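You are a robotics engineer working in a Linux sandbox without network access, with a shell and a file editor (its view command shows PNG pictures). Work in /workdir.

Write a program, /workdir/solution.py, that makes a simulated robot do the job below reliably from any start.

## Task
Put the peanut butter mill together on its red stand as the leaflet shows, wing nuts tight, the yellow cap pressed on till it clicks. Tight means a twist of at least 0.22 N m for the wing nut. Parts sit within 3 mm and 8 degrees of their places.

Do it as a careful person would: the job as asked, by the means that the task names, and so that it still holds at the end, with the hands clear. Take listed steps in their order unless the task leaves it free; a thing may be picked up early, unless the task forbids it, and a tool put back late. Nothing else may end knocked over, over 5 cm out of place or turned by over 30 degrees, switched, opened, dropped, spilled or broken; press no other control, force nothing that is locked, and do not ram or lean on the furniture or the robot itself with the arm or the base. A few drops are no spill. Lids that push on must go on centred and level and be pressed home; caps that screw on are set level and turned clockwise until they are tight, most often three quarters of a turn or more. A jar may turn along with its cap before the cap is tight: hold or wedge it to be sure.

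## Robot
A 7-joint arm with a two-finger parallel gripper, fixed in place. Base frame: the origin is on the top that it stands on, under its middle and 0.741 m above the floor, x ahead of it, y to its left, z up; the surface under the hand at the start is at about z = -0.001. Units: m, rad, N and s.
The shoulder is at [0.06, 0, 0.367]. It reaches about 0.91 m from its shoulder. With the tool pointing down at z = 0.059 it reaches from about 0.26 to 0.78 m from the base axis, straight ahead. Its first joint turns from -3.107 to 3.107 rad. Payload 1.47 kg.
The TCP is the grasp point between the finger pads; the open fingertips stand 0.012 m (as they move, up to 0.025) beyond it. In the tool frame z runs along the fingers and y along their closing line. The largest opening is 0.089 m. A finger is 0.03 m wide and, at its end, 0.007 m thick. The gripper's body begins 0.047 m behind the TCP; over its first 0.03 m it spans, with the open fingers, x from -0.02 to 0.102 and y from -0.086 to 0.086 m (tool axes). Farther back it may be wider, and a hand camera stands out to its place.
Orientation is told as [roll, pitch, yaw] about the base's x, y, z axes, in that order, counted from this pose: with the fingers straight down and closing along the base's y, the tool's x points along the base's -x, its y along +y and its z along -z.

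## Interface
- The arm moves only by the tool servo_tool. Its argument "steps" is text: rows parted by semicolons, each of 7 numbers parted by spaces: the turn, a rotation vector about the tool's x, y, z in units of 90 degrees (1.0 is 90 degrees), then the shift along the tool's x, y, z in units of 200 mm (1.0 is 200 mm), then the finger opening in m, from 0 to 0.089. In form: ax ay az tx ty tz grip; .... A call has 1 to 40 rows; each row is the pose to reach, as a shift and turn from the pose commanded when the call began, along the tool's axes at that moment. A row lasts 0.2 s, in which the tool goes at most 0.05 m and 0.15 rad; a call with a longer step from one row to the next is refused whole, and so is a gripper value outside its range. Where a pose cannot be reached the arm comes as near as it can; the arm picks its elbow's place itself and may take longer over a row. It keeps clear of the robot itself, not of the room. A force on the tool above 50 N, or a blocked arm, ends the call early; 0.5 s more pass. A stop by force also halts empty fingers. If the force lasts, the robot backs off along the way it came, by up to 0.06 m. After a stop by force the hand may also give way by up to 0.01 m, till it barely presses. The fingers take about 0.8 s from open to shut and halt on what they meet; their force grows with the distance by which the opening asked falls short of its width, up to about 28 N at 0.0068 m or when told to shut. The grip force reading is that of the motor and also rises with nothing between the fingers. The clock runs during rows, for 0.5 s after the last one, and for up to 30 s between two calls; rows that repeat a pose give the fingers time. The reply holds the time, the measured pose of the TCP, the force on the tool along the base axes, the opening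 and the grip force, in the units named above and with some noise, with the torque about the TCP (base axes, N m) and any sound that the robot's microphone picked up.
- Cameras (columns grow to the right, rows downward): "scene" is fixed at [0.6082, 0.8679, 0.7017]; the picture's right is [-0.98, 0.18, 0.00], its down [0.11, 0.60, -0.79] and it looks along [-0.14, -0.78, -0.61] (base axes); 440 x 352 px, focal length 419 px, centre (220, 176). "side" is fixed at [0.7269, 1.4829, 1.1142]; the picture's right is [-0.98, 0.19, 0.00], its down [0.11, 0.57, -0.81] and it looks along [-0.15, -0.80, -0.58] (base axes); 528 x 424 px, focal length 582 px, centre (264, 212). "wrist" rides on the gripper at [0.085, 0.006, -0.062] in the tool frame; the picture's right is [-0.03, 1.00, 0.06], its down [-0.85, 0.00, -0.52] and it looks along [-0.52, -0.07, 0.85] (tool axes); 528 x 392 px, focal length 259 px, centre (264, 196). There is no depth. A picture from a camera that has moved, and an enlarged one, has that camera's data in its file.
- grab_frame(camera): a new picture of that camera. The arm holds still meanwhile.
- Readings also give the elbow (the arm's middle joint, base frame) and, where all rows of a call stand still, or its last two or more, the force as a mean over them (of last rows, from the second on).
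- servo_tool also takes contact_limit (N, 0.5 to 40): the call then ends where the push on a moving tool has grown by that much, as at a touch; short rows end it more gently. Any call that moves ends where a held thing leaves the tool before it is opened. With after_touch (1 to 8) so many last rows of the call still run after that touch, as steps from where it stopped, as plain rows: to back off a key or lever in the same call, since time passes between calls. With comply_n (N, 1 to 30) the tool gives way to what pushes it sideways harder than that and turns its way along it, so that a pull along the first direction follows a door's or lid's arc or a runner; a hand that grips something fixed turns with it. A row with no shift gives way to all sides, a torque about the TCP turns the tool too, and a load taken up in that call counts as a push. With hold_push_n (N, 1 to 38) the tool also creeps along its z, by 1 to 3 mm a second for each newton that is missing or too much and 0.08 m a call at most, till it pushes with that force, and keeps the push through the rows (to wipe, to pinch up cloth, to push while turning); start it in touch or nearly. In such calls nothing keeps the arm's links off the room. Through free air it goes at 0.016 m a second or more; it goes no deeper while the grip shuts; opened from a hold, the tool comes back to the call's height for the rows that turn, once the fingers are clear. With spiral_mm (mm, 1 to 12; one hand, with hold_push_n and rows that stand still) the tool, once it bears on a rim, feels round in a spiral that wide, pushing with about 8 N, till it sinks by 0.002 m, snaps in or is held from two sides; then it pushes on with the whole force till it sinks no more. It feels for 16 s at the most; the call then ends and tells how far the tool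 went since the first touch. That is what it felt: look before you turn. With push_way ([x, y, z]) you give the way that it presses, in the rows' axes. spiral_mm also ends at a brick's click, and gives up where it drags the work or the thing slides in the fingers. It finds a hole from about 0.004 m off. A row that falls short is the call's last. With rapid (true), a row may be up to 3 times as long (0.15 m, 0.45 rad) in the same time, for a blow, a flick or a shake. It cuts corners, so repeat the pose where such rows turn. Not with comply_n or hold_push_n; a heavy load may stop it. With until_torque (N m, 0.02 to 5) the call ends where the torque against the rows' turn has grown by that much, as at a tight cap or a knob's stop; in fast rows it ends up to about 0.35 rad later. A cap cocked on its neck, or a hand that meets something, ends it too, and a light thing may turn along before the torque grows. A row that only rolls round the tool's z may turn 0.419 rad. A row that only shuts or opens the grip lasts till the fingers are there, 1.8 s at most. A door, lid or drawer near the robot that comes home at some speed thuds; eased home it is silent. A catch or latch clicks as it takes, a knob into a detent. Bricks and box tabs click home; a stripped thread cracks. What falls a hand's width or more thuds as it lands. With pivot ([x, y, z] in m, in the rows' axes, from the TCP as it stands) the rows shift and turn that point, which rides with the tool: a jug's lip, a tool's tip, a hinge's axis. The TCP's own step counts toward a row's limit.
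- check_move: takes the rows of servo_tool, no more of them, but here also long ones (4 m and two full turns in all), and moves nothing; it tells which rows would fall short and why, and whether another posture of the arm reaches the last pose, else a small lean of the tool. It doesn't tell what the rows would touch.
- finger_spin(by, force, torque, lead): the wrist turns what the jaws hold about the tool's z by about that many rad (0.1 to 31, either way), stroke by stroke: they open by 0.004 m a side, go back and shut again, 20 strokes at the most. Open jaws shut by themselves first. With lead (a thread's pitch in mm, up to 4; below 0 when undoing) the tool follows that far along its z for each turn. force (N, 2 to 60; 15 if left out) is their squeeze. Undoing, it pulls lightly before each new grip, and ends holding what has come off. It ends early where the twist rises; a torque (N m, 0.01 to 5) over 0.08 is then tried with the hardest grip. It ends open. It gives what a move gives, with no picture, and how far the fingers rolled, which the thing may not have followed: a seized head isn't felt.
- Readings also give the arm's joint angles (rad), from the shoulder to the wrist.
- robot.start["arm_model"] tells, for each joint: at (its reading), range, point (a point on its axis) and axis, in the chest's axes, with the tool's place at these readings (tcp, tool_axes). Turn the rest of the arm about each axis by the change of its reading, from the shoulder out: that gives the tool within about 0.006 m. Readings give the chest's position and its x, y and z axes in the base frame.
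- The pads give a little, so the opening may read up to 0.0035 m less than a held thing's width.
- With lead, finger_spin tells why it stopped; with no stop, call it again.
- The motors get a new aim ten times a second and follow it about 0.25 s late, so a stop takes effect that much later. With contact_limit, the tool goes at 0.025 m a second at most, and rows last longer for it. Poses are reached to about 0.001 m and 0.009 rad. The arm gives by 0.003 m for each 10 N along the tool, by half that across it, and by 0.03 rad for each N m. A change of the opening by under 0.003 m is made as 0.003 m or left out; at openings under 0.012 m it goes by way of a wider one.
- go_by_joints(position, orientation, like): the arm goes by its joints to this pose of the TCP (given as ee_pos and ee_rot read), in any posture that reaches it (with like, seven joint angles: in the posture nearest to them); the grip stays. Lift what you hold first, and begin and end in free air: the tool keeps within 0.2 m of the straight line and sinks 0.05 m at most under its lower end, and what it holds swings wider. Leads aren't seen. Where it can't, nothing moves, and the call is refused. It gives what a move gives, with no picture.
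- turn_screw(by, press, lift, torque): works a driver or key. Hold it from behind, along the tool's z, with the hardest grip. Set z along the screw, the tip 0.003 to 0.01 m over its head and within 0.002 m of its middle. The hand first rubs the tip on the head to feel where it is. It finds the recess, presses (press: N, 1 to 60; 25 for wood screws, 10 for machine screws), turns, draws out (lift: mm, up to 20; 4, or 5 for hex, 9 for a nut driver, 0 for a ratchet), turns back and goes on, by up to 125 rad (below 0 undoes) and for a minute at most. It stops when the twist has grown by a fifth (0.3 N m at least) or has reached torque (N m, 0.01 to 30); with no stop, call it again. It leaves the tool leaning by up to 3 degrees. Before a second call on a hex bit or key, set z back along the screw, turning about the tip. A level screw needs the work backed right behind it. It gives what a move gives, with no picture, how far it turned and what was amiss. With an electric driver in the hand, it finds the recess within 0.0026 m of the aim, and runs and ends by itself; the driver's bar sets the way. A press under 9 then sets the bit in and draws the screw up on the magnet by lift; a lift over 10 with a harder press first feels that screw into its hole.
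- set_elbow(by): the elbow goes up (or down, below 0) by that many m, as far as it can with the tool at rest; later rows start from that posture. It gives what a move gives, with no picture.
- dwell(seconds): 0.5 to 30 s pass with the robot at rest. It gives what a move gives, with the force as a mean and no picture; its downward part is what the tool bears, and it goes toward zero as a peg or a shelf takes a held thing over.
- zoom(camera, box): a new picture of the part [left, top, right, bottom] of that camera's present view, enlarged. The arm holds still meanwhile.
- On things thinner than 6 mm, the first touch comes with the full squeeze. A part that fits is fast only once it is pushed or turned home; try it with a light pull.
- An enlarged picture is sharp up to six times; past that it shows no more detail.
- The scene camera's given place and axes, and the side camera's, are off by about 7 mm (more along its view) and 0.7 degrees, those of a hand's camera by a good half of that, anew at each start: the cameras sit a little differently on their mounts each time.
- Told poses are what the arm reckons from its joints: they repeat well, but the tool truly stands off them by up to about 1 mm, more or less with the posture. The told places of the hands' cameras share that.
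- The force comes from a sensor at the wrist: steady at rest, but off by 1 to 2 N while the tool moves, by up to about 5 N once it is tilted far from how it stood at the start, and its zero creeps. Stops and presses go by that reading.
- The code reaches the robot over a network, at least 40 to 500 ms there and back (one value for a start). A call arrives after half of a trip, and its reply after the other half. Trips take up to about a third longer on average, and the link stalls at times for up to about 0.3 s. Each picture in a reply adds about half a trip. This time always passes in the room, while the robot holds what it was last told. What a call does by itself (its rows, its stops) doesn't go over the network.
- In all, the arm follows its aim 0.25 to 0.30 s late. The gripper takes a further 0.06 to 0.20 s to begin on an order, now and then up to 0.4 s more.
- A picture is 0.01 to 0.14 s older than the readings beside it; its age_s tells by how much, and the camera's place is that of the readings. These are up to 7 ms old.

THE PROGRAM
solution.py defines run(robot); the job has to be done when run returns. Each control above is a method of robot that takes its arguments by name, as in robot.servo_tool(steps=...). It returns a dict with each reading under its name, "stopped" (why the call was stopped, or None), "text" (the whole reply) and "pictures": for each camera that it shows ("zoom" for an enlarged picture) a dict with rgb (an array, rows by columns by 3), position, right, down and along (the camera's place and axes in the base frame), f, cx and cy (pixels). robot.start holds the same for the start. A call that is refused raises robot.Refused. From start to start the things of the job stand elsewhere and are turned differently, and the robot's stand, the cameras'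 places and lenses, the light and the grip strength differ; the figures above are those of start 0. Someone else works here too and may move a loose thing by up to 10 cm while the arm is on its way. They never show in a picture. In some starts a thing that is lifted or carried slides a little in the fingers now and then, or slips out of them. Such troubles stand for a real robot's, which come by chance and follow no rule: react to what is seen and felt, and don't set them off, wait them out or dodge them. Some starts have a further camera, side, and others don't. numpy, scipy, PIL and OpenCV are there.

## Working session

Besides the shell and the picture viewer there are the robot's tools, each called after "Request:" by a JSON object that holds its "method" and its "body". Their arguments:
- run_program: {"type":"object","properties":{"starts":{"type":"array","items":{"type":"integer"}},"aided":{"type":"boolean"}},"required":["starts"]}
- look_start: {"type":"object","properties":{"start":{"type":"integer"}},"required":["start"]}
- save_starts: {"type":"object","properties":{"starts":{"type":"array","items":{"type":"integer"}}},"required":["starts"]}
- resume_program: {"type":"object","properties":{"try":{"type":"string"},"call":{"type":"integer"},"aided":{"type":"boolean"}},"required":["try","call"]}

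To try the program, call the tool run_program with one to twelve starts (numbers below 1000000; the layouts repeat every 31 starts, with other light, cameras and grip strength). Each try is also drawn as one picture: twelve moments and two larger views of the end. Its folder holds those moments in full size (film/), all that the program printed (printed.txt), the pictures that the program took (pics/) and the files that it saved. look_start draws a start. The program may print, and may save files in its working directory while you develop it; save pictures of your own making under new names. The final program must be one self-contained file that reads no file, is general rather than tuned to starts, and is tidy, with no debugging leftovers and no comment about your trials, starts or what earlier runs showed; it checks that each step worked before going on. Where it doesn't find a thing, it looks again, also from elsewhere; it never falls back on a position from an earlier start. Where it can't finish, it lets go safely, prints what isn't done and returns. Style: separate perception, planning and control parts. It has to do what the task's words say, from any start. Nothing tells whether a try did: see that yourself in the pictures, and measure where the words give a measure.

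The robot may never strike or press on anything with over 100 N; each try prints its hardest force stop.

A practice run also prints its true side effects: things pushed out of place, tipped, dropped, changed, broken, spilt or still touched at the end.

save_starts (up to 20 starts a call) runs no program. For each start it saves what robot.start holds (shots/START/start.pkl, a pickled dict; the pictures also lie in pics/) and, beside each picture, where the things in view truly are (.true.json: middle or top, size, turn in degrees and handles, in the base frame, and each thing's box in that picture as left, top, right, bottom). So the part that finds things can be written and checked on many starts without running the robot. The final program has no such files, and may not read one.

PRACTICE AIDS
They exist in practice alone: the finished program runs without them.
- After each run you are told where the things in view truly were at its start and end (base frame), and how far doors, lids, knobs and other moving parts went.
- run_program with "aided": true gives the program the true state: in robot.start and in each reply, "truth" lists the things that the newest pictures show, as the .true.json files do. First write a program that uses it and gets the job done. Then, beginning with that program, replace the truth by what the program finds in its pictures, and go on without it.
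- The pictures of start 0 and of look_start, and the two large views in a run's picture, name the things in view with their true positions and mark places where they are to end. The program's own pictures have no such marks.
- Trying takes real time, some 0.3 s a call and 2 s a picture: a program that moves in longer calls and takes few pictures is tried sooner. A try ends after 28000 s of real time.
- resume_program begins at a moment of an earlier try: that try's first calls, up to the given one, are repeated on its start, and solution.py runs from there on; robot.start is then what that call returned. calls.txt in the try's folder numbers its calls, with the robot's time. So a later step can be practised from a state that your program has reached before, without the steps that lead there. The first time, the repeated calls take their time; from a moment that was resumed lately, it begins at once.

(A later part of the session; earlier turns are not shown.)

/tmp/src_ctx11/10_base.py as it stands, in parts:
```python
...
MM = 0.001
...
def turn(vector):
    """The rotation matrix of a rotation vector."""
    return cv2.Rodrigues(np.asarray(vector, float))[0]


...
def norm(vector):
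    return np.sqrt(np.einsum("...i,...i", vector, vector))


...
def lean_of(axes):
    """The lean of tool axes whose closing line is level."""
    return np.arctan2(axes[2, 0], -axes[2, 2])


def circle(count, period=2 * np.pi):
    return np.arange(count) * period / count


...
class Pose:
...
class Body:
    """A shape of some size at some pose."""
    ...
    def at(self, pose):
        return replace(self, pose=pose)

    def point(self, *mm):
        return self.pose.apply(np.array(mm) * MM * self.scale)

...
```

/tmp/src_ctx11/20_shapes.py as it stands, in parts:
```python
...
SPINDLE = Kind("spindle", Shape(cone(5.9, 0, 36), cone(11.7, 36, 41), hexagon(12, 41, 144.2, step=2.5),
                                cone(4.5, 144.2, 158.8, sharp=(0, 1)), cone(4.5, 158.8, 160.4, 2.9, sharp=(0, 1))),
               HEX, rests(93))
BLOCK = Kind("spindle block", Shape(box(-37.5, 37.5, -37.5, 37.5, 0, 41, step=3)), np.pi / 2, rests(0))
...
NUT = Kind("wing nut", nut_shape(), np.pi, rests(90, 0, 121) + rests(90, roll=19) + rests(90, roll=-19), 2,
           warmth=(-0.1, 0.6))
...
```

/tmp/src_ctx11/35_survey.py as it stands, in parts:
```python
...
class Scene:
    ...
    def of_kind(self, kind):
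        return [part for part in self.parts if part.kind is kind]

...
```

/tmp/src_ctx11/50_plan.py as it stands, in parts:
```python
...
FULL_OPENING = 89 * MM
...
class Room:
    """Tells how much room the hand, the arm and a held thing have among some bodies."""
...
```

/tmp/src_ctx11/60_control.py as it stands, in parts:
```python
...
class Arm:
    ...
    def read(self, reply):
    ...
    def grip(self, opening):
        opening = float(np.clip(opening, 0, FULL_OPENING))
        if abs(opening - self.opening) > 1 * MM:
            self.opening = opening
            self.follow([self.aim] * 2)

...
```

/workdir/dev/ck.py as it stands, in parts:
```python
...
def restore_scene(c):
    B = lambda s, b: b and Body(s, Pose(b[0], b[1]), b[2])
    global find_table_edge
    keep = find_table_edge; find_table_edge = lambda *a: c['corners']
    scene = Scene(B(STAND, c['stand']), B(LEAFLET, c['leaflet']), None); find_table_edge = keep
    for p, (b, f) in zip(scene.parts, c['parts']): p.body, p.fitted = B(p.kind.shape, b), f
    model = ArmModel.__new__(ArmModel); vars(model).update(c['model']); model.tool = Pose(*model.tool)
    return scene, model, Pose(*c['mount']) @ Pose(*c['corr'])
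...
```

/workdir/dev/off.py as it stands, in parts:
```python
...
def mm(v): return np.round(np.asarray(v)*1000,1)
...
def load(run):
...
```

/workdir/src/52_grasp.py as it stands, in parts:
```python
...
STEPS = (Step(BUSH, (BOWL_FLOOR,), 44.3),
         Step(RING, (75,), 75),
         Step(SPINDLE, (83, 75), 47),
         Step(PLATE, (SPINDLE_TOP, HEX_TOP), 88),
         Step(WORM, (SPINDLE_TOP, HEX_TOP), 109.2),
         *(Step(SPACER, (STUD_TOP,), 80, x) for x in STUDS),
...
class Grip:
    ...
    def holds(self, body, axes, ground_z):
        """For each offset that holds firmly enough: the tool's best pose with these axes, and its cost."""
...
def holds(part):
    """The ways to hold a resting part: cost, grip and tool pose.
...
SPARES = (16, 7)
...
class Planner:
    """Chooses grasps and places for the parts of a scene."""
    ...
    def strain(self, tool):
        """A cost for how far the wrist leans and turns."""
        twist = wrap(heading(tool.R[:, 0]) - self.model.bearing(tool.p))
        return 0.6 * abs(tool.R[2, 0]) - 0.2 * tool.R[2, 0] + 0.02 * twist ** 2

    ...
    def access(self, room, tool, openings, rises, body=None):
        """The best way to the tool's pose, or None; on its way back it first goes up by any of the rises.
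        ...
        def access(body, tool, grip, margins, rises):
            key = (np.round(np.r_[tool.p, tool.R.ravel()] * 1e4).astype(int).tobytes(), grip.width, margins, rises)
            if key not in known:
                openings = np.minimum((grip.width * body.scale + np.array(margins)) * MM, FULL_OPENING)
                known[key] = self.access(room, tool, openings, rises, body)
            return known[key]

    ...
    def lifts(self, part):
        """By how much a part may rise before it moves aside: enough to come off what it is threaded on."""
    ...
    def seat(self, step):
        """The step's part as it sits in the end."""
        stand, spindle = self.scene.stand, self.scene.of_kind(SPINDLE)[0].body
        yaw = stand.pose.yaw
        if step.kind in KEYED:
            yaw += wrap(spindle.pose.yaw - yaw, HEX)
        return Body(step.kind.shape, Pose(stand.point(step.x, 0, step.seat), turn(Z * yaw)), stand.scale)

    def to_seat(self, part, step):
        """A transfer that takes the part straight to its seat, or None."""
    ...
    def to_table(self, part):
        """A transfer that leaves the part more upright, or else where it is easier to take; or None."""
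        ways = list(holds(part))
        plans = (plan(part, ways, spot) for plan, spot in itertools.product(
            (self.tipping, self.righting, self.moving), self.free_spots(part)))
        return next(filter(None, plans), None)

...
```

View /tmp/ends_046.png

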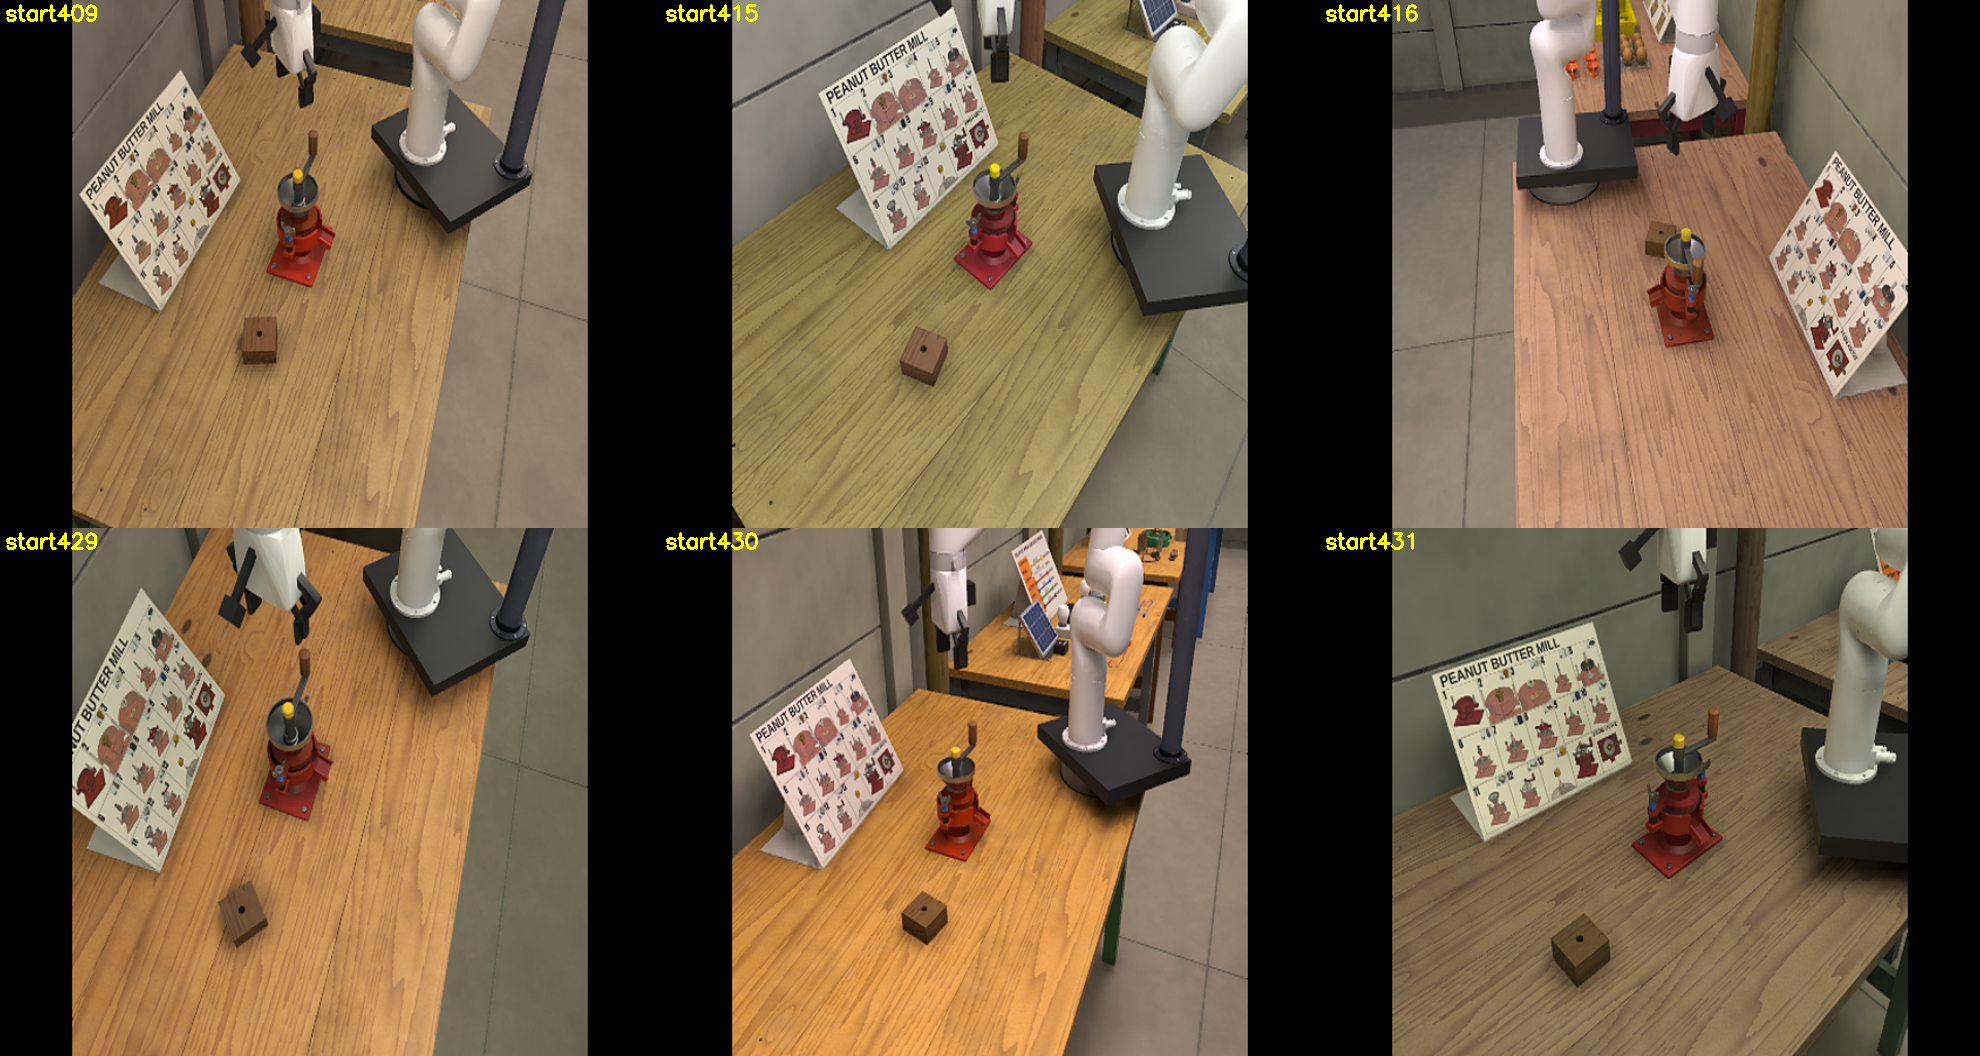

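```bash
cd /workdir && md5sum solution.py && ls runs | tail -7
```

```text
6f262c680b315b15f544caf7c3d06f59  solution.py
045_start316
046_start409
046_start415
046_start416
046_start429
046_start430
046_start431
```

Request:
{"method": "run_program", "body": {"starts": [432,433,417,420,423,426]}}

```text
start 432: the program ran to its end; ended at 1054 s after 650 calls; force stops 0; side effects: none; picture: runs/047_start432/film.png
truly, at the start (base frame, m): brass bush middle [0.647, 0.398, 0.014], turned -157.0 degrees; white thrust ring middle [0.538, 0.376, 0.002], turned 66.0 degrees; mill spindle middle [0.662, 0.269, 0.082], turned 175.0 degrees; toothed grinding plate middle [0.38, 0.217, 0.009], turned -29.0 degrees; feed worm middle [0.527, 0.044, 0.031], turned -119.0 degrees; red upper plate middle [0.393, -0.06, 0.011], turned -25.0 degrees; black spacer middle [0.421, -0.219, 0.007], turned 168.0 degrees; blue spring middle [0.209, -0.032, 0.006], turned -33.0 degrees; black spacer middle [0.331, -0.224, 0.007], turned 58.0 degrees; blue spring middle [0.277, 0.061, 0.006], turned -91.0 degrees; steel hopper middle [0.741, 0.155, 0.027], turned -117.0 degrees; mill crank middle [0.481, -0.035, 0.028], turned -39.0 degrees; wing nut middle [0.498, 0.306, 0.007], turned -148.0 degrees; wing nut middle [0.307, 0.285, 0.007], turned -122.0 degrees; yellow end cap middle [0.273, -0.023, 0.006], turned -93.0 degrees
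truly, at the end (base frame, m): brass bush middle [0.466, 0.11, 0.057], turned -171.0 degrees; white thrust ring middle [0.466, 0.11, 0.076], turned 22.0 degrees; mill spindle middle [0.466, 0.11, 0.123], turned 167.0 degrees; toothed grinding plate middle [0.466, 0.111, 0.095], turned -13.0 degrees; feed worm middle [0.467, 0.11, 0.137], turned -74.0 degrees; red upper plate middle [0.467, 0.11, 0.107], turned 46.0 degrees; black spacer middle [0.516, 0.161, 0.086], turned 92.0 degrees; blue spring middle [0.416, 0.06, 0.112], turned -79.0 degrees; black spacer middle [0.417, 0.059, 0.086], turned 164.0 degrees; blue spring middle [0.515, 0.161, 0.112], turned -94.0 degrees; steel hopper middle [0.466, 0.11, 0.138], turned -104.0 degrees; mill crank middle [0.43, 0.073, 0.197], turned -133.0 degrees; wing nut middle [0.417, 0.06, 0.13], turned 8.0 degrees; wing nut middle [0.516, 0.161, 0.13], turned 91.0 degrees; yellow end cap middle [0.466, 0.11, 0.2], turned 126.0 degrees
Setback: the wing nut is not between the fingers.
Setback: the wing nut is not where it was.
Setback: the yellow cap slipped out of the fingers.
The mill is put together.

start 433: the program ran to its end; ended at 940 s after 488 calls; force stops 0; side effects: none; picture: runs/047_start433/film.png
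truly, at the start (base frame, m): brass bush middle [0.258, 0.1, 0.007], turned -150.0 degrees; white thrust ring middle [0.574, 0.354, -0.004], turned -145.0 degrees; mill spindle middle [0.588, 0.232, 0.076], turned -106.0 degrees; toothed grinding plate middle [0.555, 0.081, 0.002], turned -34.0 degrees; feed worm middle [0.458, 0.294, 0.024], turned 44.0 degrees; red upper plate middle [0.23, -0.067, 0.004], turned -162.0 degrees; black spacer middle [0.28, 0.139, 0.001], turned -105.0 degrees; blue spring middle [0.311, -0.227, 0.0], turned 133.0 degrees; black spacer middle [0.175, -0.196, 0.001], turned 88.0 degrees; blue spring middle [0.468, -0.089, 0.0], turned -178.0 degrees; steel hopper middle [0.685, 0.114, 0.021], turned 53.0 degrees; mill crank middle [0.274, -0.257, 0.022], turned -41.0 degrees; wing nut middle [0.486, 0.14, 0.0], turned 31.0 degrees; wing nut middle [0.328, 0.175, 0.0], turned 140.0 degrees; yellow end cap middle [0.414, -0.141, 0.0], turned -165.0 degrees
truly, at the end (base frame, m): brass bush middle [0.416, 0.022, 0.051], turned -140.0 degrees; white thrust ring middle [0.415, 0.023, 0.07], turned -135.0 degrees; mill spindle middle [0.416, 0.022, 0.118], turned -141.0 degrees; toothed grinding plate middle [0.416, 0.022, 0.09], turned 99.0 degrees; feed worm middle [0.416, 0.022, 0.133], turned 39.0 degrees; red upper plate middle [0.415, 0.022, 0.102], turned 40.0 degrees; black spacer middle [0.47, 0.068, 0.081], turned -110.0 degrees; steel hopper middle [0.416, 0.022, 0.133], turned 18.0 degrees; mill crank middle [0.375, -0.011, 0.193], turned -141.0 degrees; wing nut middle [0.361, -0.024, 0.125], turned -150.0 degrees; wing nut middle [0.47, 0.068, 0.125], turned 38.0 degrees; yellow end cap middle [0.416, 0.022, 0.196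], turned -19.0 degrees
The mill is put together.

start 417: the program ran to its end; ended at 880 s after 762 calls; force stops 0; side effects: none; picture: runs/047_start417/film.png
truly, at the start (base frame, m): brass bush middle [0.697, 0.437, 0.008], turned -79.0 degrees; white thrust ring middle [0.384, 0.44, -0.003], turned -123.0 degrees; mill spindle middle [0.614, 0.401, 0.078], turned 170.0 degrees; toothed grinding plate middle [0.345, 0.342, 0.003], turned -64.0 degrees; feed worm middle [0.601, 0.585, 0.025], turned -137.0 degrees; red upper plate middle [0.581, 0.157, 0.005], turned -126.0 degrees; black spacer middle [0.26, 0.221, 0.002], turned -26.0 degrees; blue spring middle [0.573, 0.288, 0.001], turned 101.0 degrees; black spacer middle [0.223, 0.195, 0.002], turned -56.0 degrees; blue spring middle [0.317, -0.083, 0.001], turned -177.0 degrees; steel hopper middle [0.784, 0.209, 0.022], turned -11.0 degrees; mill crank middle [0.302, 0.119, 0.023], turned -154.0 degrees; wing nut middle [0.335, -0.162, 0.001], turned -147.0 degrees; wing nut middle [0.496, 0.281, 0.001], turned 146.0 degrees; yellow end cap middle [0.519, 0.366, 0.001], turned -54.0 degrees
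truly, at the end (base frame, m): brass bush middle [0.439, 0.192, 0.052], turned -68.0 degrees; white thrust ring middle [0.439, 0.192, 0.071], turned -136.0 degrees; mill spindle middle [0.439, 0.192, 0.119], turned 167.0 degrees; toothed grinding plate middle [0.439, 0.192, 0.091], turned -73.0 degrees; feed worm middle [0.439, 0.192, 0.134], turned -133.0 degrees; red upper plate middle [0.439, 0.192, 0.104], turned -133.0 degrees; black spacer middle [0.39, 0.139, 0.082], turned 175.0 degrees; blue spring middle [0.389, 0.14, 0.108], turned 83.0 degrees; black spacer middle [0.487, 0.245, 0.082], turned -71.0 degrees; blue spring middle [0.487, 0.245, 0.108], turned -112.0 degrees; steel hopper middle [0.784, 0.209, 0.022], turned -11.0 degrees; mill crank middle [0.302, 0.119, 0.023], turned -154.0 degrees; wing nut middle [0.487, 0.245, 0.127], turned 89.0 degrees; wing nut middle [0.496, 0.281, 0.001], turned 146.0 degrees; yellow end cap middle [0.333, 0.387, 0.001], turned -45.0 degrees; leaflet middle [0.627, -0.114, 0.133], turned -131.0 degrees
Setback: there is no way to take the wing nut.
Setback: there is no way to take the wing nut.
Setback: there is no way to take the wing nut.
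Setback: there is no way to take the wing nut.
Setback: there is no way to take the wing nut.
Setback: there is no way to take the wing nut.
Setback: there is no way to take the wing nut.
Setback: there is no way to take the wing nut.
Setback: there is no way to take the wing nut.
Setback: there is no way to take the wing nut.
Setback: there is no way to take the wing nut.
Setback: there is no way to take the wing nut.
Setback: there is no way to take the wing nut.
Setback: there is no way to take the wing nut.
Setback: there is no way to take the wing nut.
Not done: wing nut, hopper, crank, yellow cap

start 420: the program ran to its end; ended at 986 s after 520 calls; force stops 0; side effects: none; picture: runs/047_start420/film.png
truly, at the start (base frame, m): brass bush middle [0.448, 0.415, 0.008], turned 122.0 degrees; white thrust ring middle [0.571, 0.072, -0.003], turned -151.0 degrees; mill spindle middle [0.518, 0.271, 0.075], turned 13.0 degrees; toothed grinding plate middle [0.626, 0.142, 0.004], turned 135.0 degrees; feed worm middle [0.643, 0.394, 0.025], turned -27.0 degrees; red upper plate middle [0.371, 0.255, 0.006], turned -140.0 degrees; black spacer middle [0.379, 0.401, 0.002], turned 65.0 degrees; blue spring middle [0.431, -0.179, 0.001], turned 106.0 degrees; black spacer middle [0.434, -0.04, 0.002], turned -22.0 degrees; blue spring middle [0.276, 0.061, 0.001], turned -126.0 degrees; steel hopper middle [0.719, 0.188, 0.022], turned 112.0 degrees; mill crank middle [0.339, -0.053, 0.022], turned 152.0 degrees; wing nut middle [0.616, 0.526, 0.002], turned 63.0 degrees; wing nut middle [0.6, 0.354, 0.002], turned -171.0 degrees; yellow end cap middle [0.312, 0.083, 0.001], turned -165.0 degrees; spindle block middle [0.518, 0.271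, 0.013], turned -139.0 degrees
truly, at the end (base frame, m): brass bush middle [0.456, 0.136, 0.05], turned 98.0 degrees; white thrust ring middle [0.456, 0.136, 0.069], turned -129.0 degrees; mill spindle middle [0.456, 0.136, 0.115], turned -8.0 degrees; toothed grinding plate middle [0.456, 0.136, 0.088], turned 52.0 degrees; feed worm middle [0.456, 0.136, 0.129], turned -69.0 degrees; red upper plate middle [0.456, 0.136, 0.1], turned -128.0 degrees; black spacer middle [0.413, 0.082, 0.079], turned -92.0 degrees; blue spring middle [0.413, 0.083, 0.104], turned 143.0 degrees; black spacer middle [0.499, 0.19, 0.079], turned 14.0 degrees; blue spring middle [0.499, 0.191, 0.104], turned 179.0 degrees; steel hopper middle [0.456, 0.136, 0.13], turned 150.0 degrees; mill crank middle [0.425, 0.097, 0.187], turned -128.0 degrees; wing nut middle [0.498, 0.19, 0.122], turned 99.0 degrees; wing nut middle [0.414, 0.082, 0.122], turned 17.0 degrees; yellow end cap middle [0.456, 0.136, 0.19], turned 128.0 degrees; spindle block middle [0.518, 0.271, 0.013], turned -139.0 degrees
Setback: the wing nut is not on its stud.
The mill is put together.

start 423: the program ran to its end; ended at 1069 s after 488 calls; force stops 0; side effects: none; picture: runs/047_start423/film.png
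truly, at the start (base frame, m): brass bush middle [0.56, -0.273, 0.007], turned -79.0 degrees; white thrust ring middle [0.346, -0.091, -0.004], turned -14.0 degrees; mill spindle middle [0.664, -0.176, 0.073], turned -39.0 degrees; toothed grinding plate middle [0.833, -0.164, 0.002], turned -37.0 degrees; feed worm middle [0.621, -0.256, 0.023], turned 159.0 degrees; red upper plate middle [0.209, -0.272, 0.004], turned 168.0 degrees; black spacer middle [0.673, -0.311, 0.001], turned 13.0 degrees; blue spring middle [0.109, -0.313, 0.0], turned -17.0 degrees; black spacer middle [0.409, -0.03, 0.001], turned -85.0 degrees; blue spring middle [0.212, -0.123, 0.0], turned 156.0 degrees; steel hopper middle [0.699, -0.506, 0.02], turned 125.0 degrees; mill crank middle [0.207, -0.354, 0.02], turned -160.0 degrees; wing nut middle [0.373, -0.401, 0.0], turned -116.0 degrees; wing nut middle [0.518, -0.329, 0.0], turned -30.0 degrees; yellow end cap middle [0.403, -0.129, 0.0], turned 117.0 degrees; spindle block middle [0.664, -0.176, 0.011], turned -176.0 degrees
truly, at the end (base frame, m): brass bush middle [0.418, -0.23, 0.049], turned -80.0 degrees; white thrust ring middle [0.417, -0.23, 0.067], turned -12.0 degrees; mill spindle middle [0.417, -0.23, 0.113], turned -58.0 degrees; toothed grinding plate middle [0.418, -0.23, 0.086], turned 2.0 degrees; feed worm middle [0.418, -0.23, 0.127], turned -178.0 degrees; red upper plate middle [0.418, -0.23, 0.098], turned 1.0 degrees; black spacer middle [0.486, -0.228, 0.077], turned 30.0 degrees; blue spring middle [0.485, -0.228, 0.102], turned 7.0 degrees; black spacer middle [0.349, -0.233, 0.077], turned -98.0 degrees; blue spring middle [0.348, -0.233, 0.102], turned 83.0 degrees; steel hopper middle [0.418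, -0.23, 0.128], turned 156.0 degrees; mill crank middle [0.367, -0.232, 0.184], turned -178.0 degrees; wing nut middle [0.486, -0.228, 0.12], turned -17.0 degrees; wing nut middle [0.349, -0.232, 0.12], turned -174.0 degrees; yellow end cap middle [0.417, -0.229, 0.187], turned -16.0 degrees
The mill is put together.

start 426: the program ran to its end; ended at 1060 s after 540 calls; force stops 0; side effects: none; picture: runs/047_start426/film.png
truly, at the start (base frame, m): brass bush middle [0.221, 0.654, 0.011], turned -109.0 degrees; white thrust ring middle [0.429, 0.426, 0.0], turned 107.0 degrees; mill spindle middle [0.251, 0.464, 0.077], turned 155.0 degrees; toothed grinding plate middle [0.134, 0.269, 0.006], turned -97.0 degrees; feed worm middle [0.415, 0.299, 0.028], turned 58.0 degrees; red upper plate middle [0.333, 0.089, 0.009], turned -95.0 degrees; black spacer middle [0.179, 0.167, 0.005], turned -23.0 degrees; blue spring middle [0.461, 0.512, 0.004], turned -111.0 degrees; black spacer middle [0.482, 0.235, 0.005], turned -27.0 degrees; blue spring middle [0.335, 0.545, 0.004], turned 7.0 degrees; steel hopper middle [0.53, 0.605, 0.024], turned 14.0 degrees; mill crank middle [0.451, -0.007, 0.025], turned 92.0 degrees; wing nut middle [0.418, 0.238, 0.004], turned 124.0 degrees; wing nut middle [0.191, 0.336, 0.004], turned -60.0 degrees; yellow end cap middle [0.176, 0.117, 0.004], turned 133.0 degrees; spindle block middle [0.251, 0.464, 0.016], turned -98.0 degrees
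truly, at the end (base frame, m): brass bush middle [0.307, 0.311, 0.053], turned -125.0 degrees; white thrust ring middle [0.307, 0.311, 0.071], turned 90.0 degrees; mill spindle middle [0.306, 0.311, 0.117], turned 148.0 degrees; toothed grinding plate middle [0.306, 0.311, 0.09], turned 148.0 degrees; feed worm middle [0.306, 0.311, 0.131], turned 88.0 degrees; red upper plate middle [0.306, 0.311, 0.102], turned 88.0 degrees; black spacer middle [0.308, 0.38, 0.081], turned 96.0 degrees; blue spring middle [0.308, 0.38, 0.106], turned -101.0 degrees; black spacer middle [0.304, 0.242, 0.081], turned -142.0 degrees; blue spring middle [0.304, 0.243, 0.106], turned -10.0 degrees; steel hopper middle [0.307, 0.311, 0.132], turned 103.0 degrees; mill crank middle [0.305, 0.261, 0.188], turned -92.0 degrees; wing nut middle [0.304, 0.242, 0.124], turned 59.0 degrees; wing nut middle [0.308, 0.379, 0.124], turned -94.0 degrees; yellow end cap middle [0.306, 0.311, 0.191], turned 42.0 degrees; spindle block middle [0.251, 0.464, 0.016], turned -98.0 degrees
Setback: the arm did not get through.
The mill is put together.
```

```bash
cd /workdir && cp solution.py /tmp/solution_v3_6f262c.py; for d in runs/*_start*; do k=${d##*start}; if [ $((k % 31)) = 14 ]; then echo $d $(ls $d | grep -c ck_); fi; done; ls runs/047_start417/pics | tail -60 | grep png | tr '\n' ' '; ls runs/047_start417/film; ls dev
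```

```text
runs/032_start76 16
runs/038_start200 0
runs/047_start417 0
774_zoom.png 775_zoom.png 776_zoom.png 778_zoom.png 779_zoom.png 780_zoom.png 782_wrist.png 783_zoom.png 784_zoom.png 785_zoom.png 786_zoom.png 788_wrist.png 789_zoom.png 790_zoom.png 791_zoom.png 792_zoom.png 794_wrist.png 795_zoom.png 796_zoom.png 797_zoom.png 798_zoom.png 800_zoom.png 801_zoom.png 802_zoom.png 804_zoom.png 805_zoom.png 806_zoom.png 808_zoom.png 809_zoom.png 810_zoom.png 00_0s.png
01_28s.png
02_94s.png
03_121s.png
04_156s.png
05_225s.png
06_278s.png
07_382s.png
08_475s.png
09_586s.png
10_807s.png
11_880s.png
build.sh
cal.py
ck.py
e1.py
e10.py
e11.py
e12.py
e13.py
e14.py
e15.py
e16.py
e17.py
e18.py
e19.py
e2.py
e20.py
e3.py
e4.py
e5.py
e6.py
e7.py
e8.py
e9.py
ed.py
ends.py
gaps.sh
harness.py
held_all.pkl
ih.py
lib0.py
meas.py
meas2.py
mont.py
n.sh
nutlog.py
o.sh
off.py
plot.py
pv.py
res.sh
rv.py
slips.py
stands.pkl
summ.py
sv.py
t1.py
t10.py
t11.py
t12.py
t13.py
t14.py
t15.py
t16.py
t17.py
t18.py
t19.py
t2.py
t20.py
t21.py
t22.py
t23.py
t24.py
t25.py
t26.py
t27.py
t28.py
t29.py
t3.py
t30.py
t31.py
t32.py
t33.py
t34.py
t35.py
t36.py
t37.py
t38.py
t39.py
t4.py
t40.py
t41.py
t42.py
t43.py
t44.py
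t45.py
t46.py
t47.py
t48.py
t49.py
t5.py
t50.py
t51.py
t6.py
t7.py
t8.py
t9.py
trace.py
truth.pkl
w.sh
zb.py
zm.py
```

View /workdir/runs/047_start417/film.png

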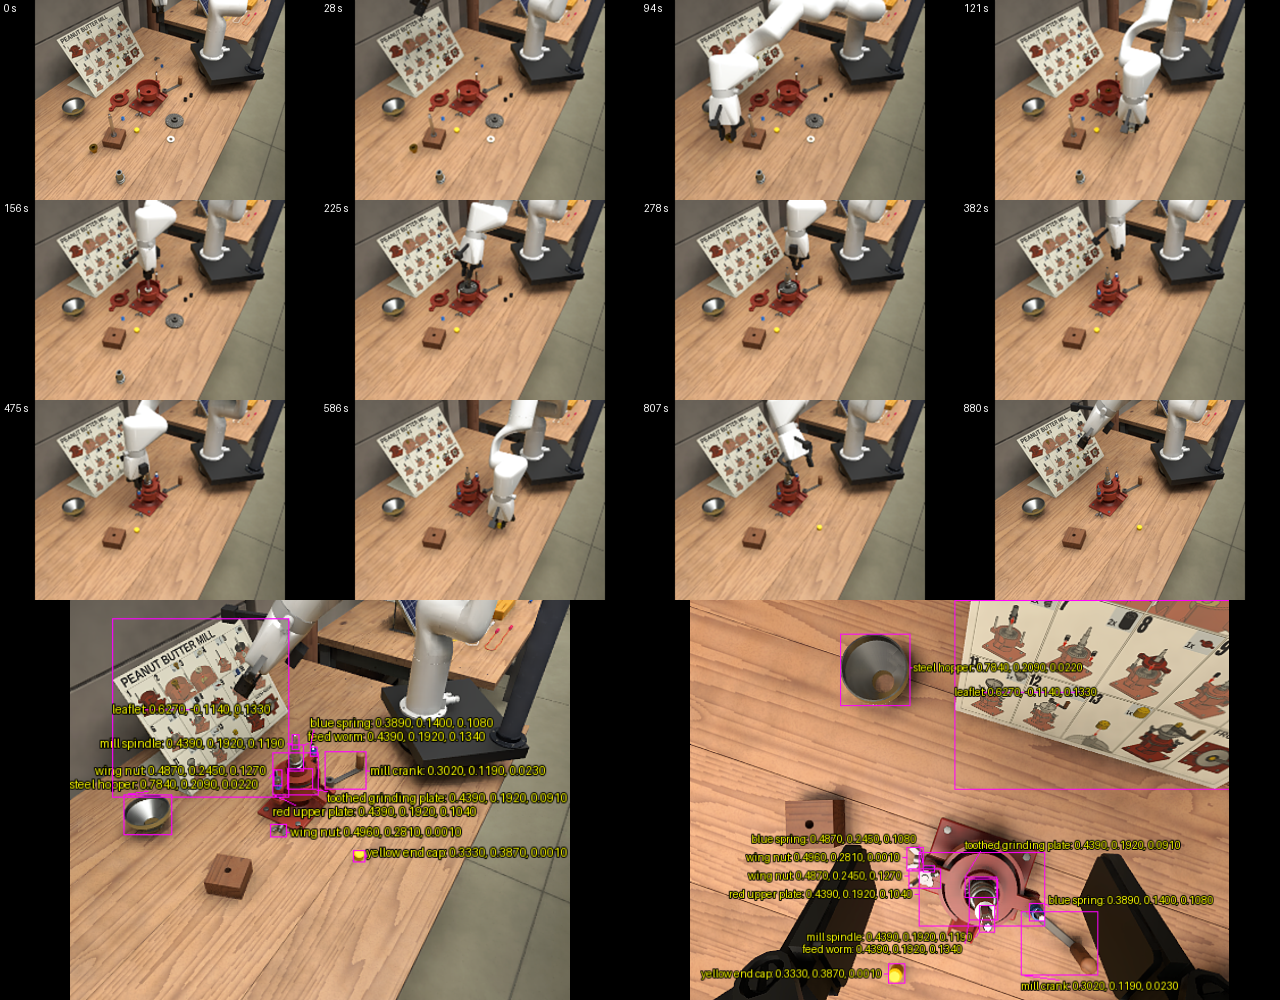

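```bash
cd /workdir && grep -n "=====\|^take\|PRINT" runs/032_start76/out.txt | tail -22; cat > dev/t52.py <<'E'
exec(open('/workdir/dev/off.py').read()); exec(open('/workdir/dev/ck.py').read())
def d(t): return t and 'cost %.2f src %.2f w%.0f lean %.2f'%(t.cost,t.source.cost,t.grip.width,lean_of(t.source.path[0].R))
for k,yaw in ((0,None),(5,None),(10,None),(10,89),(10,130),(10,170),(10,40)):
    c=pickle.load(open(f'runs/032_start76/ck_{k}.pkl','rb')); scene,model,mount=restore_scene(c)
    nuts=sorted(scene.of_kind(NUT),key=lambda p:norm(p.body.middle-[.496,.281,0])); part,other=nuts
    pl=Planner(model,scene,mount)
    if yaw is not None:
        s=pl.seat(STEPS[10]); other.body=s.at(Pose(s.pose.p-8.7*MM*Z,turn(Z*np.radians(yaw)))); other.fitted=True
    t0=time.time(); a=pl.to_seat(part,STEPS[11]); t1=time.time(); b=pl.to_table(part)
    print(k,yaw,scene.scale,mm(other.body.middle),mm(part.body.middle),round(part.body.pose.tilt,2),d(a),'|',d(b),'%.1f %.1f'%(t1-t0,time.time()-t1),flush=True)
E
python dev/t52.py; sed -n '/^class Scene/,$p' src/35_survey.py
```

```text
245:take [l0.67 y97 c0.0 > l0.67 y-99 c0.8 =1.8] w52
270:===== 8 blue spring call 211
277:take [l0.00 y0 c0.0 > l0.00 y2 c0.6 =0.7] w15.7
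295:===== 9 blue spring call 229
302:take [l-0.20 y2 c0.1 > l-0.20 y-5 c0.5 =1.1] w15.7
320:===== 10 wing nut call 247
327:take [l0.79 y-138 c0.9 > l0.80 y-120 c0.1 =4.7] w37.703843524156675
344:take [l-0.05 y-52 c0.0 > l1.16 y-92 c0.5 =1.0] w21.6
367:take [l0.00 y86 c0.1 > l0.00 y2 c0.0 =0.1] w38
448:===== 11 wing nut call 360
455:take [l-0.20 y153 c0.9 > l1.37 y117 c0.3 =2.0] w38
537:===== 12 hopper call 441
543:take [l0.00 y72 c0.0 > l0.00 y14 c0.5 =0.8] w5.3
548:PRINT Setback: the hopper slipped out of the fingers.
549:===== 12 hopper call 449
575:take [l0.00 y9 c0.0 > l0.00 y14 c0.5 =0.8] w5.3
594:===== 13 crank call 485
602:take [l0.67 y45 c2.2 > l0.67 y65 c0.0 =4.3] w25
627:===== 14 yellow cap call 508
634:take [l0.00 y6 c0.0 > l0.00 y5 c0.0 =0.4] w22.9
662:PRINT The mill is put together.
663:PRINT calls 536 real 1097 cpu 77 sim 1009.0
0 None 0.9974879311352005 [ 335.7 -163.4    1.1] [495.9 280.    1.1] 1.57 None | cost 4.99 src 0.88 w38 lean 0.80 0.2 0.8
5 None 0.9974879311352005 [ 335.7 -163.4    1.1] [495.9 280.    1.1] 1.57 None | cost 4.73 src 0.88 w38 lean 0.80 0.2 1.0
10 None 0.9974879311352005 [ 335.7 -163.4    1.1] [495.9 280.    1.1] 1.57 None | cost 4.73 src 0.88 w38 lean 0.80 0.2 0.9
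10 89 0.9974879311352005 [487.5 244.  125.6] [495.9 280.    1.1] 1.57 None | None 0.2 1.5
10 130 0.9974879311352005 [487.5 244.  125.6] [495.9 280.    1.1] 1.57 None | None 0.2 1.5
10 170 0.9974879311352005 [487.5 244.  125.6] [495.9 280.    1.1] 1.57 None | None 0.2 2.1
10 40 0.9974879311352005 [487.5 244.  125.6] [495.9 280.    1.1] 1.57 None | None 0.2 1.6
class Scene:
    """What is known of the table and of the things on it."""

    def __init__(self, stand, leaflet, views):
        self.stand, self.scale, self.table_z = stand, stand.scale, stand.pose.p[2]
        self.fixed = [stand, leaflet, Body(ROBOT_BASE, Pose())]
        self.wall = Body(WALL, leaflet.pose)
        self.corners = find_table_edge(views, stand, self.fixed)
        self.parts = [Part(kind) for kind in KINDS for _ in range(kind.count)]

    def bodies(self, *but):
        return self.fixed + [part.body for part in self.parts if part.body and part not in but]

    def of_kind(self, kind):
        return [part for part in self.parts if part.kind is kind]

    def missing(self, *kinds):
        return [part for part in self.parts if part.kind in kinds and not part.body]

    def match(self, kind, posture, place, views, others, reach):
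        """The likeness and the body of a thing that rests in that posture within reach of a place."""
        radius = kind.shape.radius
        grain = np.clip(0.08 * radius, 1.5 * MM, 5 * MM)
        period, looks = (kind.period, ()) if abs(posture[2, 2]) > 0.99 else (2 * np.pi, kind.side_looks)
        count = 3 if period == HEX else max(1, int(np.ceil(period * radius / grain / 2.5)))
        guesses = [kind.resting(place, turn(Z * yaw) @ posture, self.scale) for yaw in circle(count, period)]
        sets = [[replace(guess, shape=shape) for guess in guesses] for shape in looks or [kind.shape]]
        return best_scored(best_fit(kind, alike, views, others, reach, grain) for alike in sets)

    def suspects(self, group, views, middle, half):
        """The places in a square of the table where something of the group's size lies, the clearest first."""
        chart = Chart(np.r_[middle[:2], self.table_z], half, 2 * MM)
        return TableMap(views, chart, self.corners, self.bodies()).spots(group.patch)

    def identify(self, coarse, fine, middle, half, fallen):
        """Looks for the missing parts in a square of the table; if fallen, on any of their faces."""
        for group in GROUPS:
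            self.spot_spindle(fine)
            parts, finds = self.missing(*group.kinds), []
            if not parts:
                continue
            for place in itertools.islice(self.suspects(group, coarse, middle, half), group.tries + 2 * len(parts)):
                views = clearest(fine, place, self.bodies())
                if not views or not self.missing(*group.kinds) or self.is_taken(place):
                    continue
                here = [(*self.match(kind, posture, place, views, self.bodies(), group.reach), kind)
                        for kind in group.kinds if self.missing(kind)
                        for posture in kind.postures[:None if fallen else 1]]
                self.assign(here, SURE)
                finds += here
            self.assign(finds, SEEN)

    def is_taken(self, place):
        return any(norm((part.body.skin - place)[:, :2]).min() < 6 * MM for part in self.parts
                   if part.body and not part.fitted)

    def assign(self, finds, least):
        for score, body, kind in sorted(finds, key=lambda find: -find[0]):
            for part in self.missing(kind)[:1]:
                doubted = any(norm(place - body.middle) < 0.012 for place in part.doubted_at)
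                if score > (SURE if doubted else least) and not any(body.overlaps(b) for b in self.bodies()):
                    part.body = body

    def spot_spindle(self, views):
        """Looks for the missing spindle in its block."""
        block = self.of_kind(BLOCK)[0].body
        for part in self.missing(SPINDLE) if block else ():
            views = clearest(views, block.point(0, 0, 90), self.fixed)
            guesses = [Body(SPINDLE.shape, Pose(block.point(0, 0, 5), turn(Z * yaw)), self.scale)
                       for yaw in circle(4, HEX)]
            if views:
                score, body = best_fit(SPINDLE, guesses, views, self.bodies(), 3 * MM, 1.5 * MM)
                part.body = body if score > 0.4 else None

    def forget(self, part):
        if part.body:
            part.lost_at.append(part.body.middle)
            part.doubted_at.append(part.body.middle)
        part.body = None

    def refit(self, part, view, fallen=False):
        """Corrects a loose part's pose from a close picture; forgets the part if it is not there."""
        kind, body, others = part.kind, part.body, self.bodies(part)
        score, fit = 0, None
        if not fallen:
            yaws = circle(8, HEX) - HEX / 2 if kind.period == HEX and body.pose.tilt < 0.1 else [0]
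            guesses = [body.at(body.pose @ Pose(R=turn(Z * yaw))) for yaw in yaws]
            score, fit = best_fit(kind, guesses, [view], others, 7 * MM, 1 * MM)
        if score < SURE or kind is NUT:
            rival = best_scored(self.match(kind, posture, body.ground, [view], others, 0.025)
                                for posture in kind.postures)
            if rival[0] > max(SEEN, score + 0.03):
                score, fit = rival
        if score > 0.4:
            part.body = fit
        else:
            self.forget(part)
        return part.body is not None

    def review(self, views):
        """Forgets the loose parts that the views show to be gone."""
        for part in self.parts:
            near = part.body and not part.fitted and clearest(views, part.body.middle, self.bodies(part))
            if near and support(part.body, near, self.bodies(part))[1] > 0.5:
                if best_fit(part.kind, [part.body], near, self.bodies(part), 3 * MM, 1.5 * MM)[0] < 0.35:
                    self.forget(part)

    def fit_over(self, part, seat, views, heights=(0,)):
        """The likeness and the body of a part that is about its seat, or by any of these heights over it."""
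        yaws = {NUT: circle(24, np.pi), SPINDLE: circle(8, HEX), UPPER: (0, 0.2, -0.2)}.get(part.kind, (0,))
        sags = (0, 0.035, 0.07, 0.1) if part.kind is CRANK else (0,)
        guesses = [seat.at(seat.pose @ Pose(height * Z, turn(Z * yaw + Y * sag)))
                   for yaw, sag, height in itertools.product(yaws, sags, heights)]
        return best_fit(part.kind, guesses, views, self.bodies(part), 6 * MM, 1 * MM)

    def spot_seated(self, part, seat, views):
        """Looks whether a part that was let go on its seat is there; forgets it if not."""
        score, body = self.fit_over(part, seat, views)
        shift, angle = seat.pose.apart(body.pose)
        part.fitted = score > 0.4 and shift < 4.5 * MM and (part.kind is not UPPER or angle < 0.05)
        part.body = body
        if not part.fitted:
            self.forget(part)

    def spot_threaded(self, part, seat, rise, views):
        """Looks for a missing part on its way down to its seat, which is that long."""
        views = clearest(views, seat.middle + 0.01 * Z, self.fixed)
        score, body = self.fit_over(part, seat, views, np.arange(0, rise + 1 * MM, 2 * MM)) if views else (0, None)
        if score > 0.54:
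            part.body = body
            if seat.pose.apart(body.pose)[0] < 3.5 * MM:
                self.spot_seated(part, seat, views)

    def spot_on_mill(self, part, views):
        """Looks for a missing small part on the level faces of the stand and of what is fitted to it."""
        def has(kind):
            return self.of_kind(kind)[0].fitted

        finds, top = [], 106.8 if has(UPPER) else 96.7 if has(PLATE) else BOWL_FLOOR
        places = [*(towards(circle(12)) * [62, 46, 0] + 10 * Z), *(towards(circle(7)) * 32 + top * Z)]
        for place in (self.stand.point(*place) for place in places if part.kind.shape.radius < SMALL):
            if near := clearest(views, place, self.bodies()):
                finds += [(*self.match(part.kind, posture, place, near, self.bodies(), 0.024), part.kind)
                          for posture in part.kind.postures]
        self.assign(finds, 0.6)
```

```bash
cd /workdir && cat > dev/t53.py <<'E'
exec(open('/workdir/dev/off.py').read()); exec(open('/workdir/dev/ck.py').read())
cks={}
for f in sorted(glob.glob('runs/*_start*/ck_0.pkl')): cks[int(f.split('start')[1].split('/')[0])%31]=f
def best(pl,room,part):
    b=None
    for cost,grip,tool in sorted(holds(part),key=lambda h:h[0]+pl.strain(h[2])):
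        cost+=pl.strain(tool)
        if b and cost>b[0]-0.3: break
        a=pl.access(room,tool,np.minimum((grip.width*part.body.scale+np.array(SPARES))*MM,FULL_OPENING),pl.lifts(part),part.body)
        if a and (not b or cost+a.cost<b[0]): b=(round(cost+a.cost,1),round(a.cost,1))
    return b and tuple(map(float,b))
for L in sorted(cks)[int(sys.argv[1])::2]:
    c=pickle.load(open(cks[L],'rb')); scene,model,mount=restore_scene(c); pl=Planner(model,scene,mount); st=scene.stand
    base=scene.fixed+[scene.wall,scene.of_kind(BLOCK)[0].body]
    for part in scene.parts:
        if not part.body or part.kind in (BLOCK,SPINDLE): continue
        last=max(k for k,s in enumerate(STEPS) if s.kind is part.kind)
        mill=[Body(s.kind.shape,Pose(st.point(s.x,0,s.seat),turn(Z*(st.pose.yaw+y))),st.scale) for s in STEPS[:last] for y in (circle(4,np.pi) if s.kind is NUT else (0,))]
        gap=min(norm((b.skin-part.body.middle)[:,:2]).min() for b in mill+[st])
        if gap>0.09: continue
        t0=time.time(); f=best(pl,Room(base+mill,scene.table_z,mount),part); t1=time.time()-t0
        if f and f[1]<0.7: continue
        print(L,part.kind.name,'gap',mm(gap),'future',f,'now',best(pl,Room(base,scene.table_z,mount),part),'%.1f'%t1,flush=True)
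print(len(cks))
E
for s in 0 1; do python dev/t53.py $s > /tmp/t53_$s.txt 2>&1 & done; wait; cat /tmp/t53_?.txt
```

```text
4 wing nut gap 58.3 future (0.8, 0.8) now (0.8, 0.8) 0.2
4 wing nut gap 29.8 future (1.5, 1.1) now (1.5, 1.1) 0.5
10 wing nut gap 36.8 future (1.9, 1.4) now (1.9, 1.4) 0.6
12 black spacer gap 26.8 future (1.5, 0.9) now (1.2, 0.8) 1.2
14 wing nut gap 18.8 future None now (4.0, 0.5) 0.5
31
5 blue spring gap 14.9 future (2.2, 1.4) now (2.2, 1.4) 0.6
9 wing nut gap 51.6 future (0.8, 0.8) now (0.8, 0.8) 0.3
23 wing nut gap 30.6 future (0.9, 0.8) now (0.9, 0.8) 1.0
31
```

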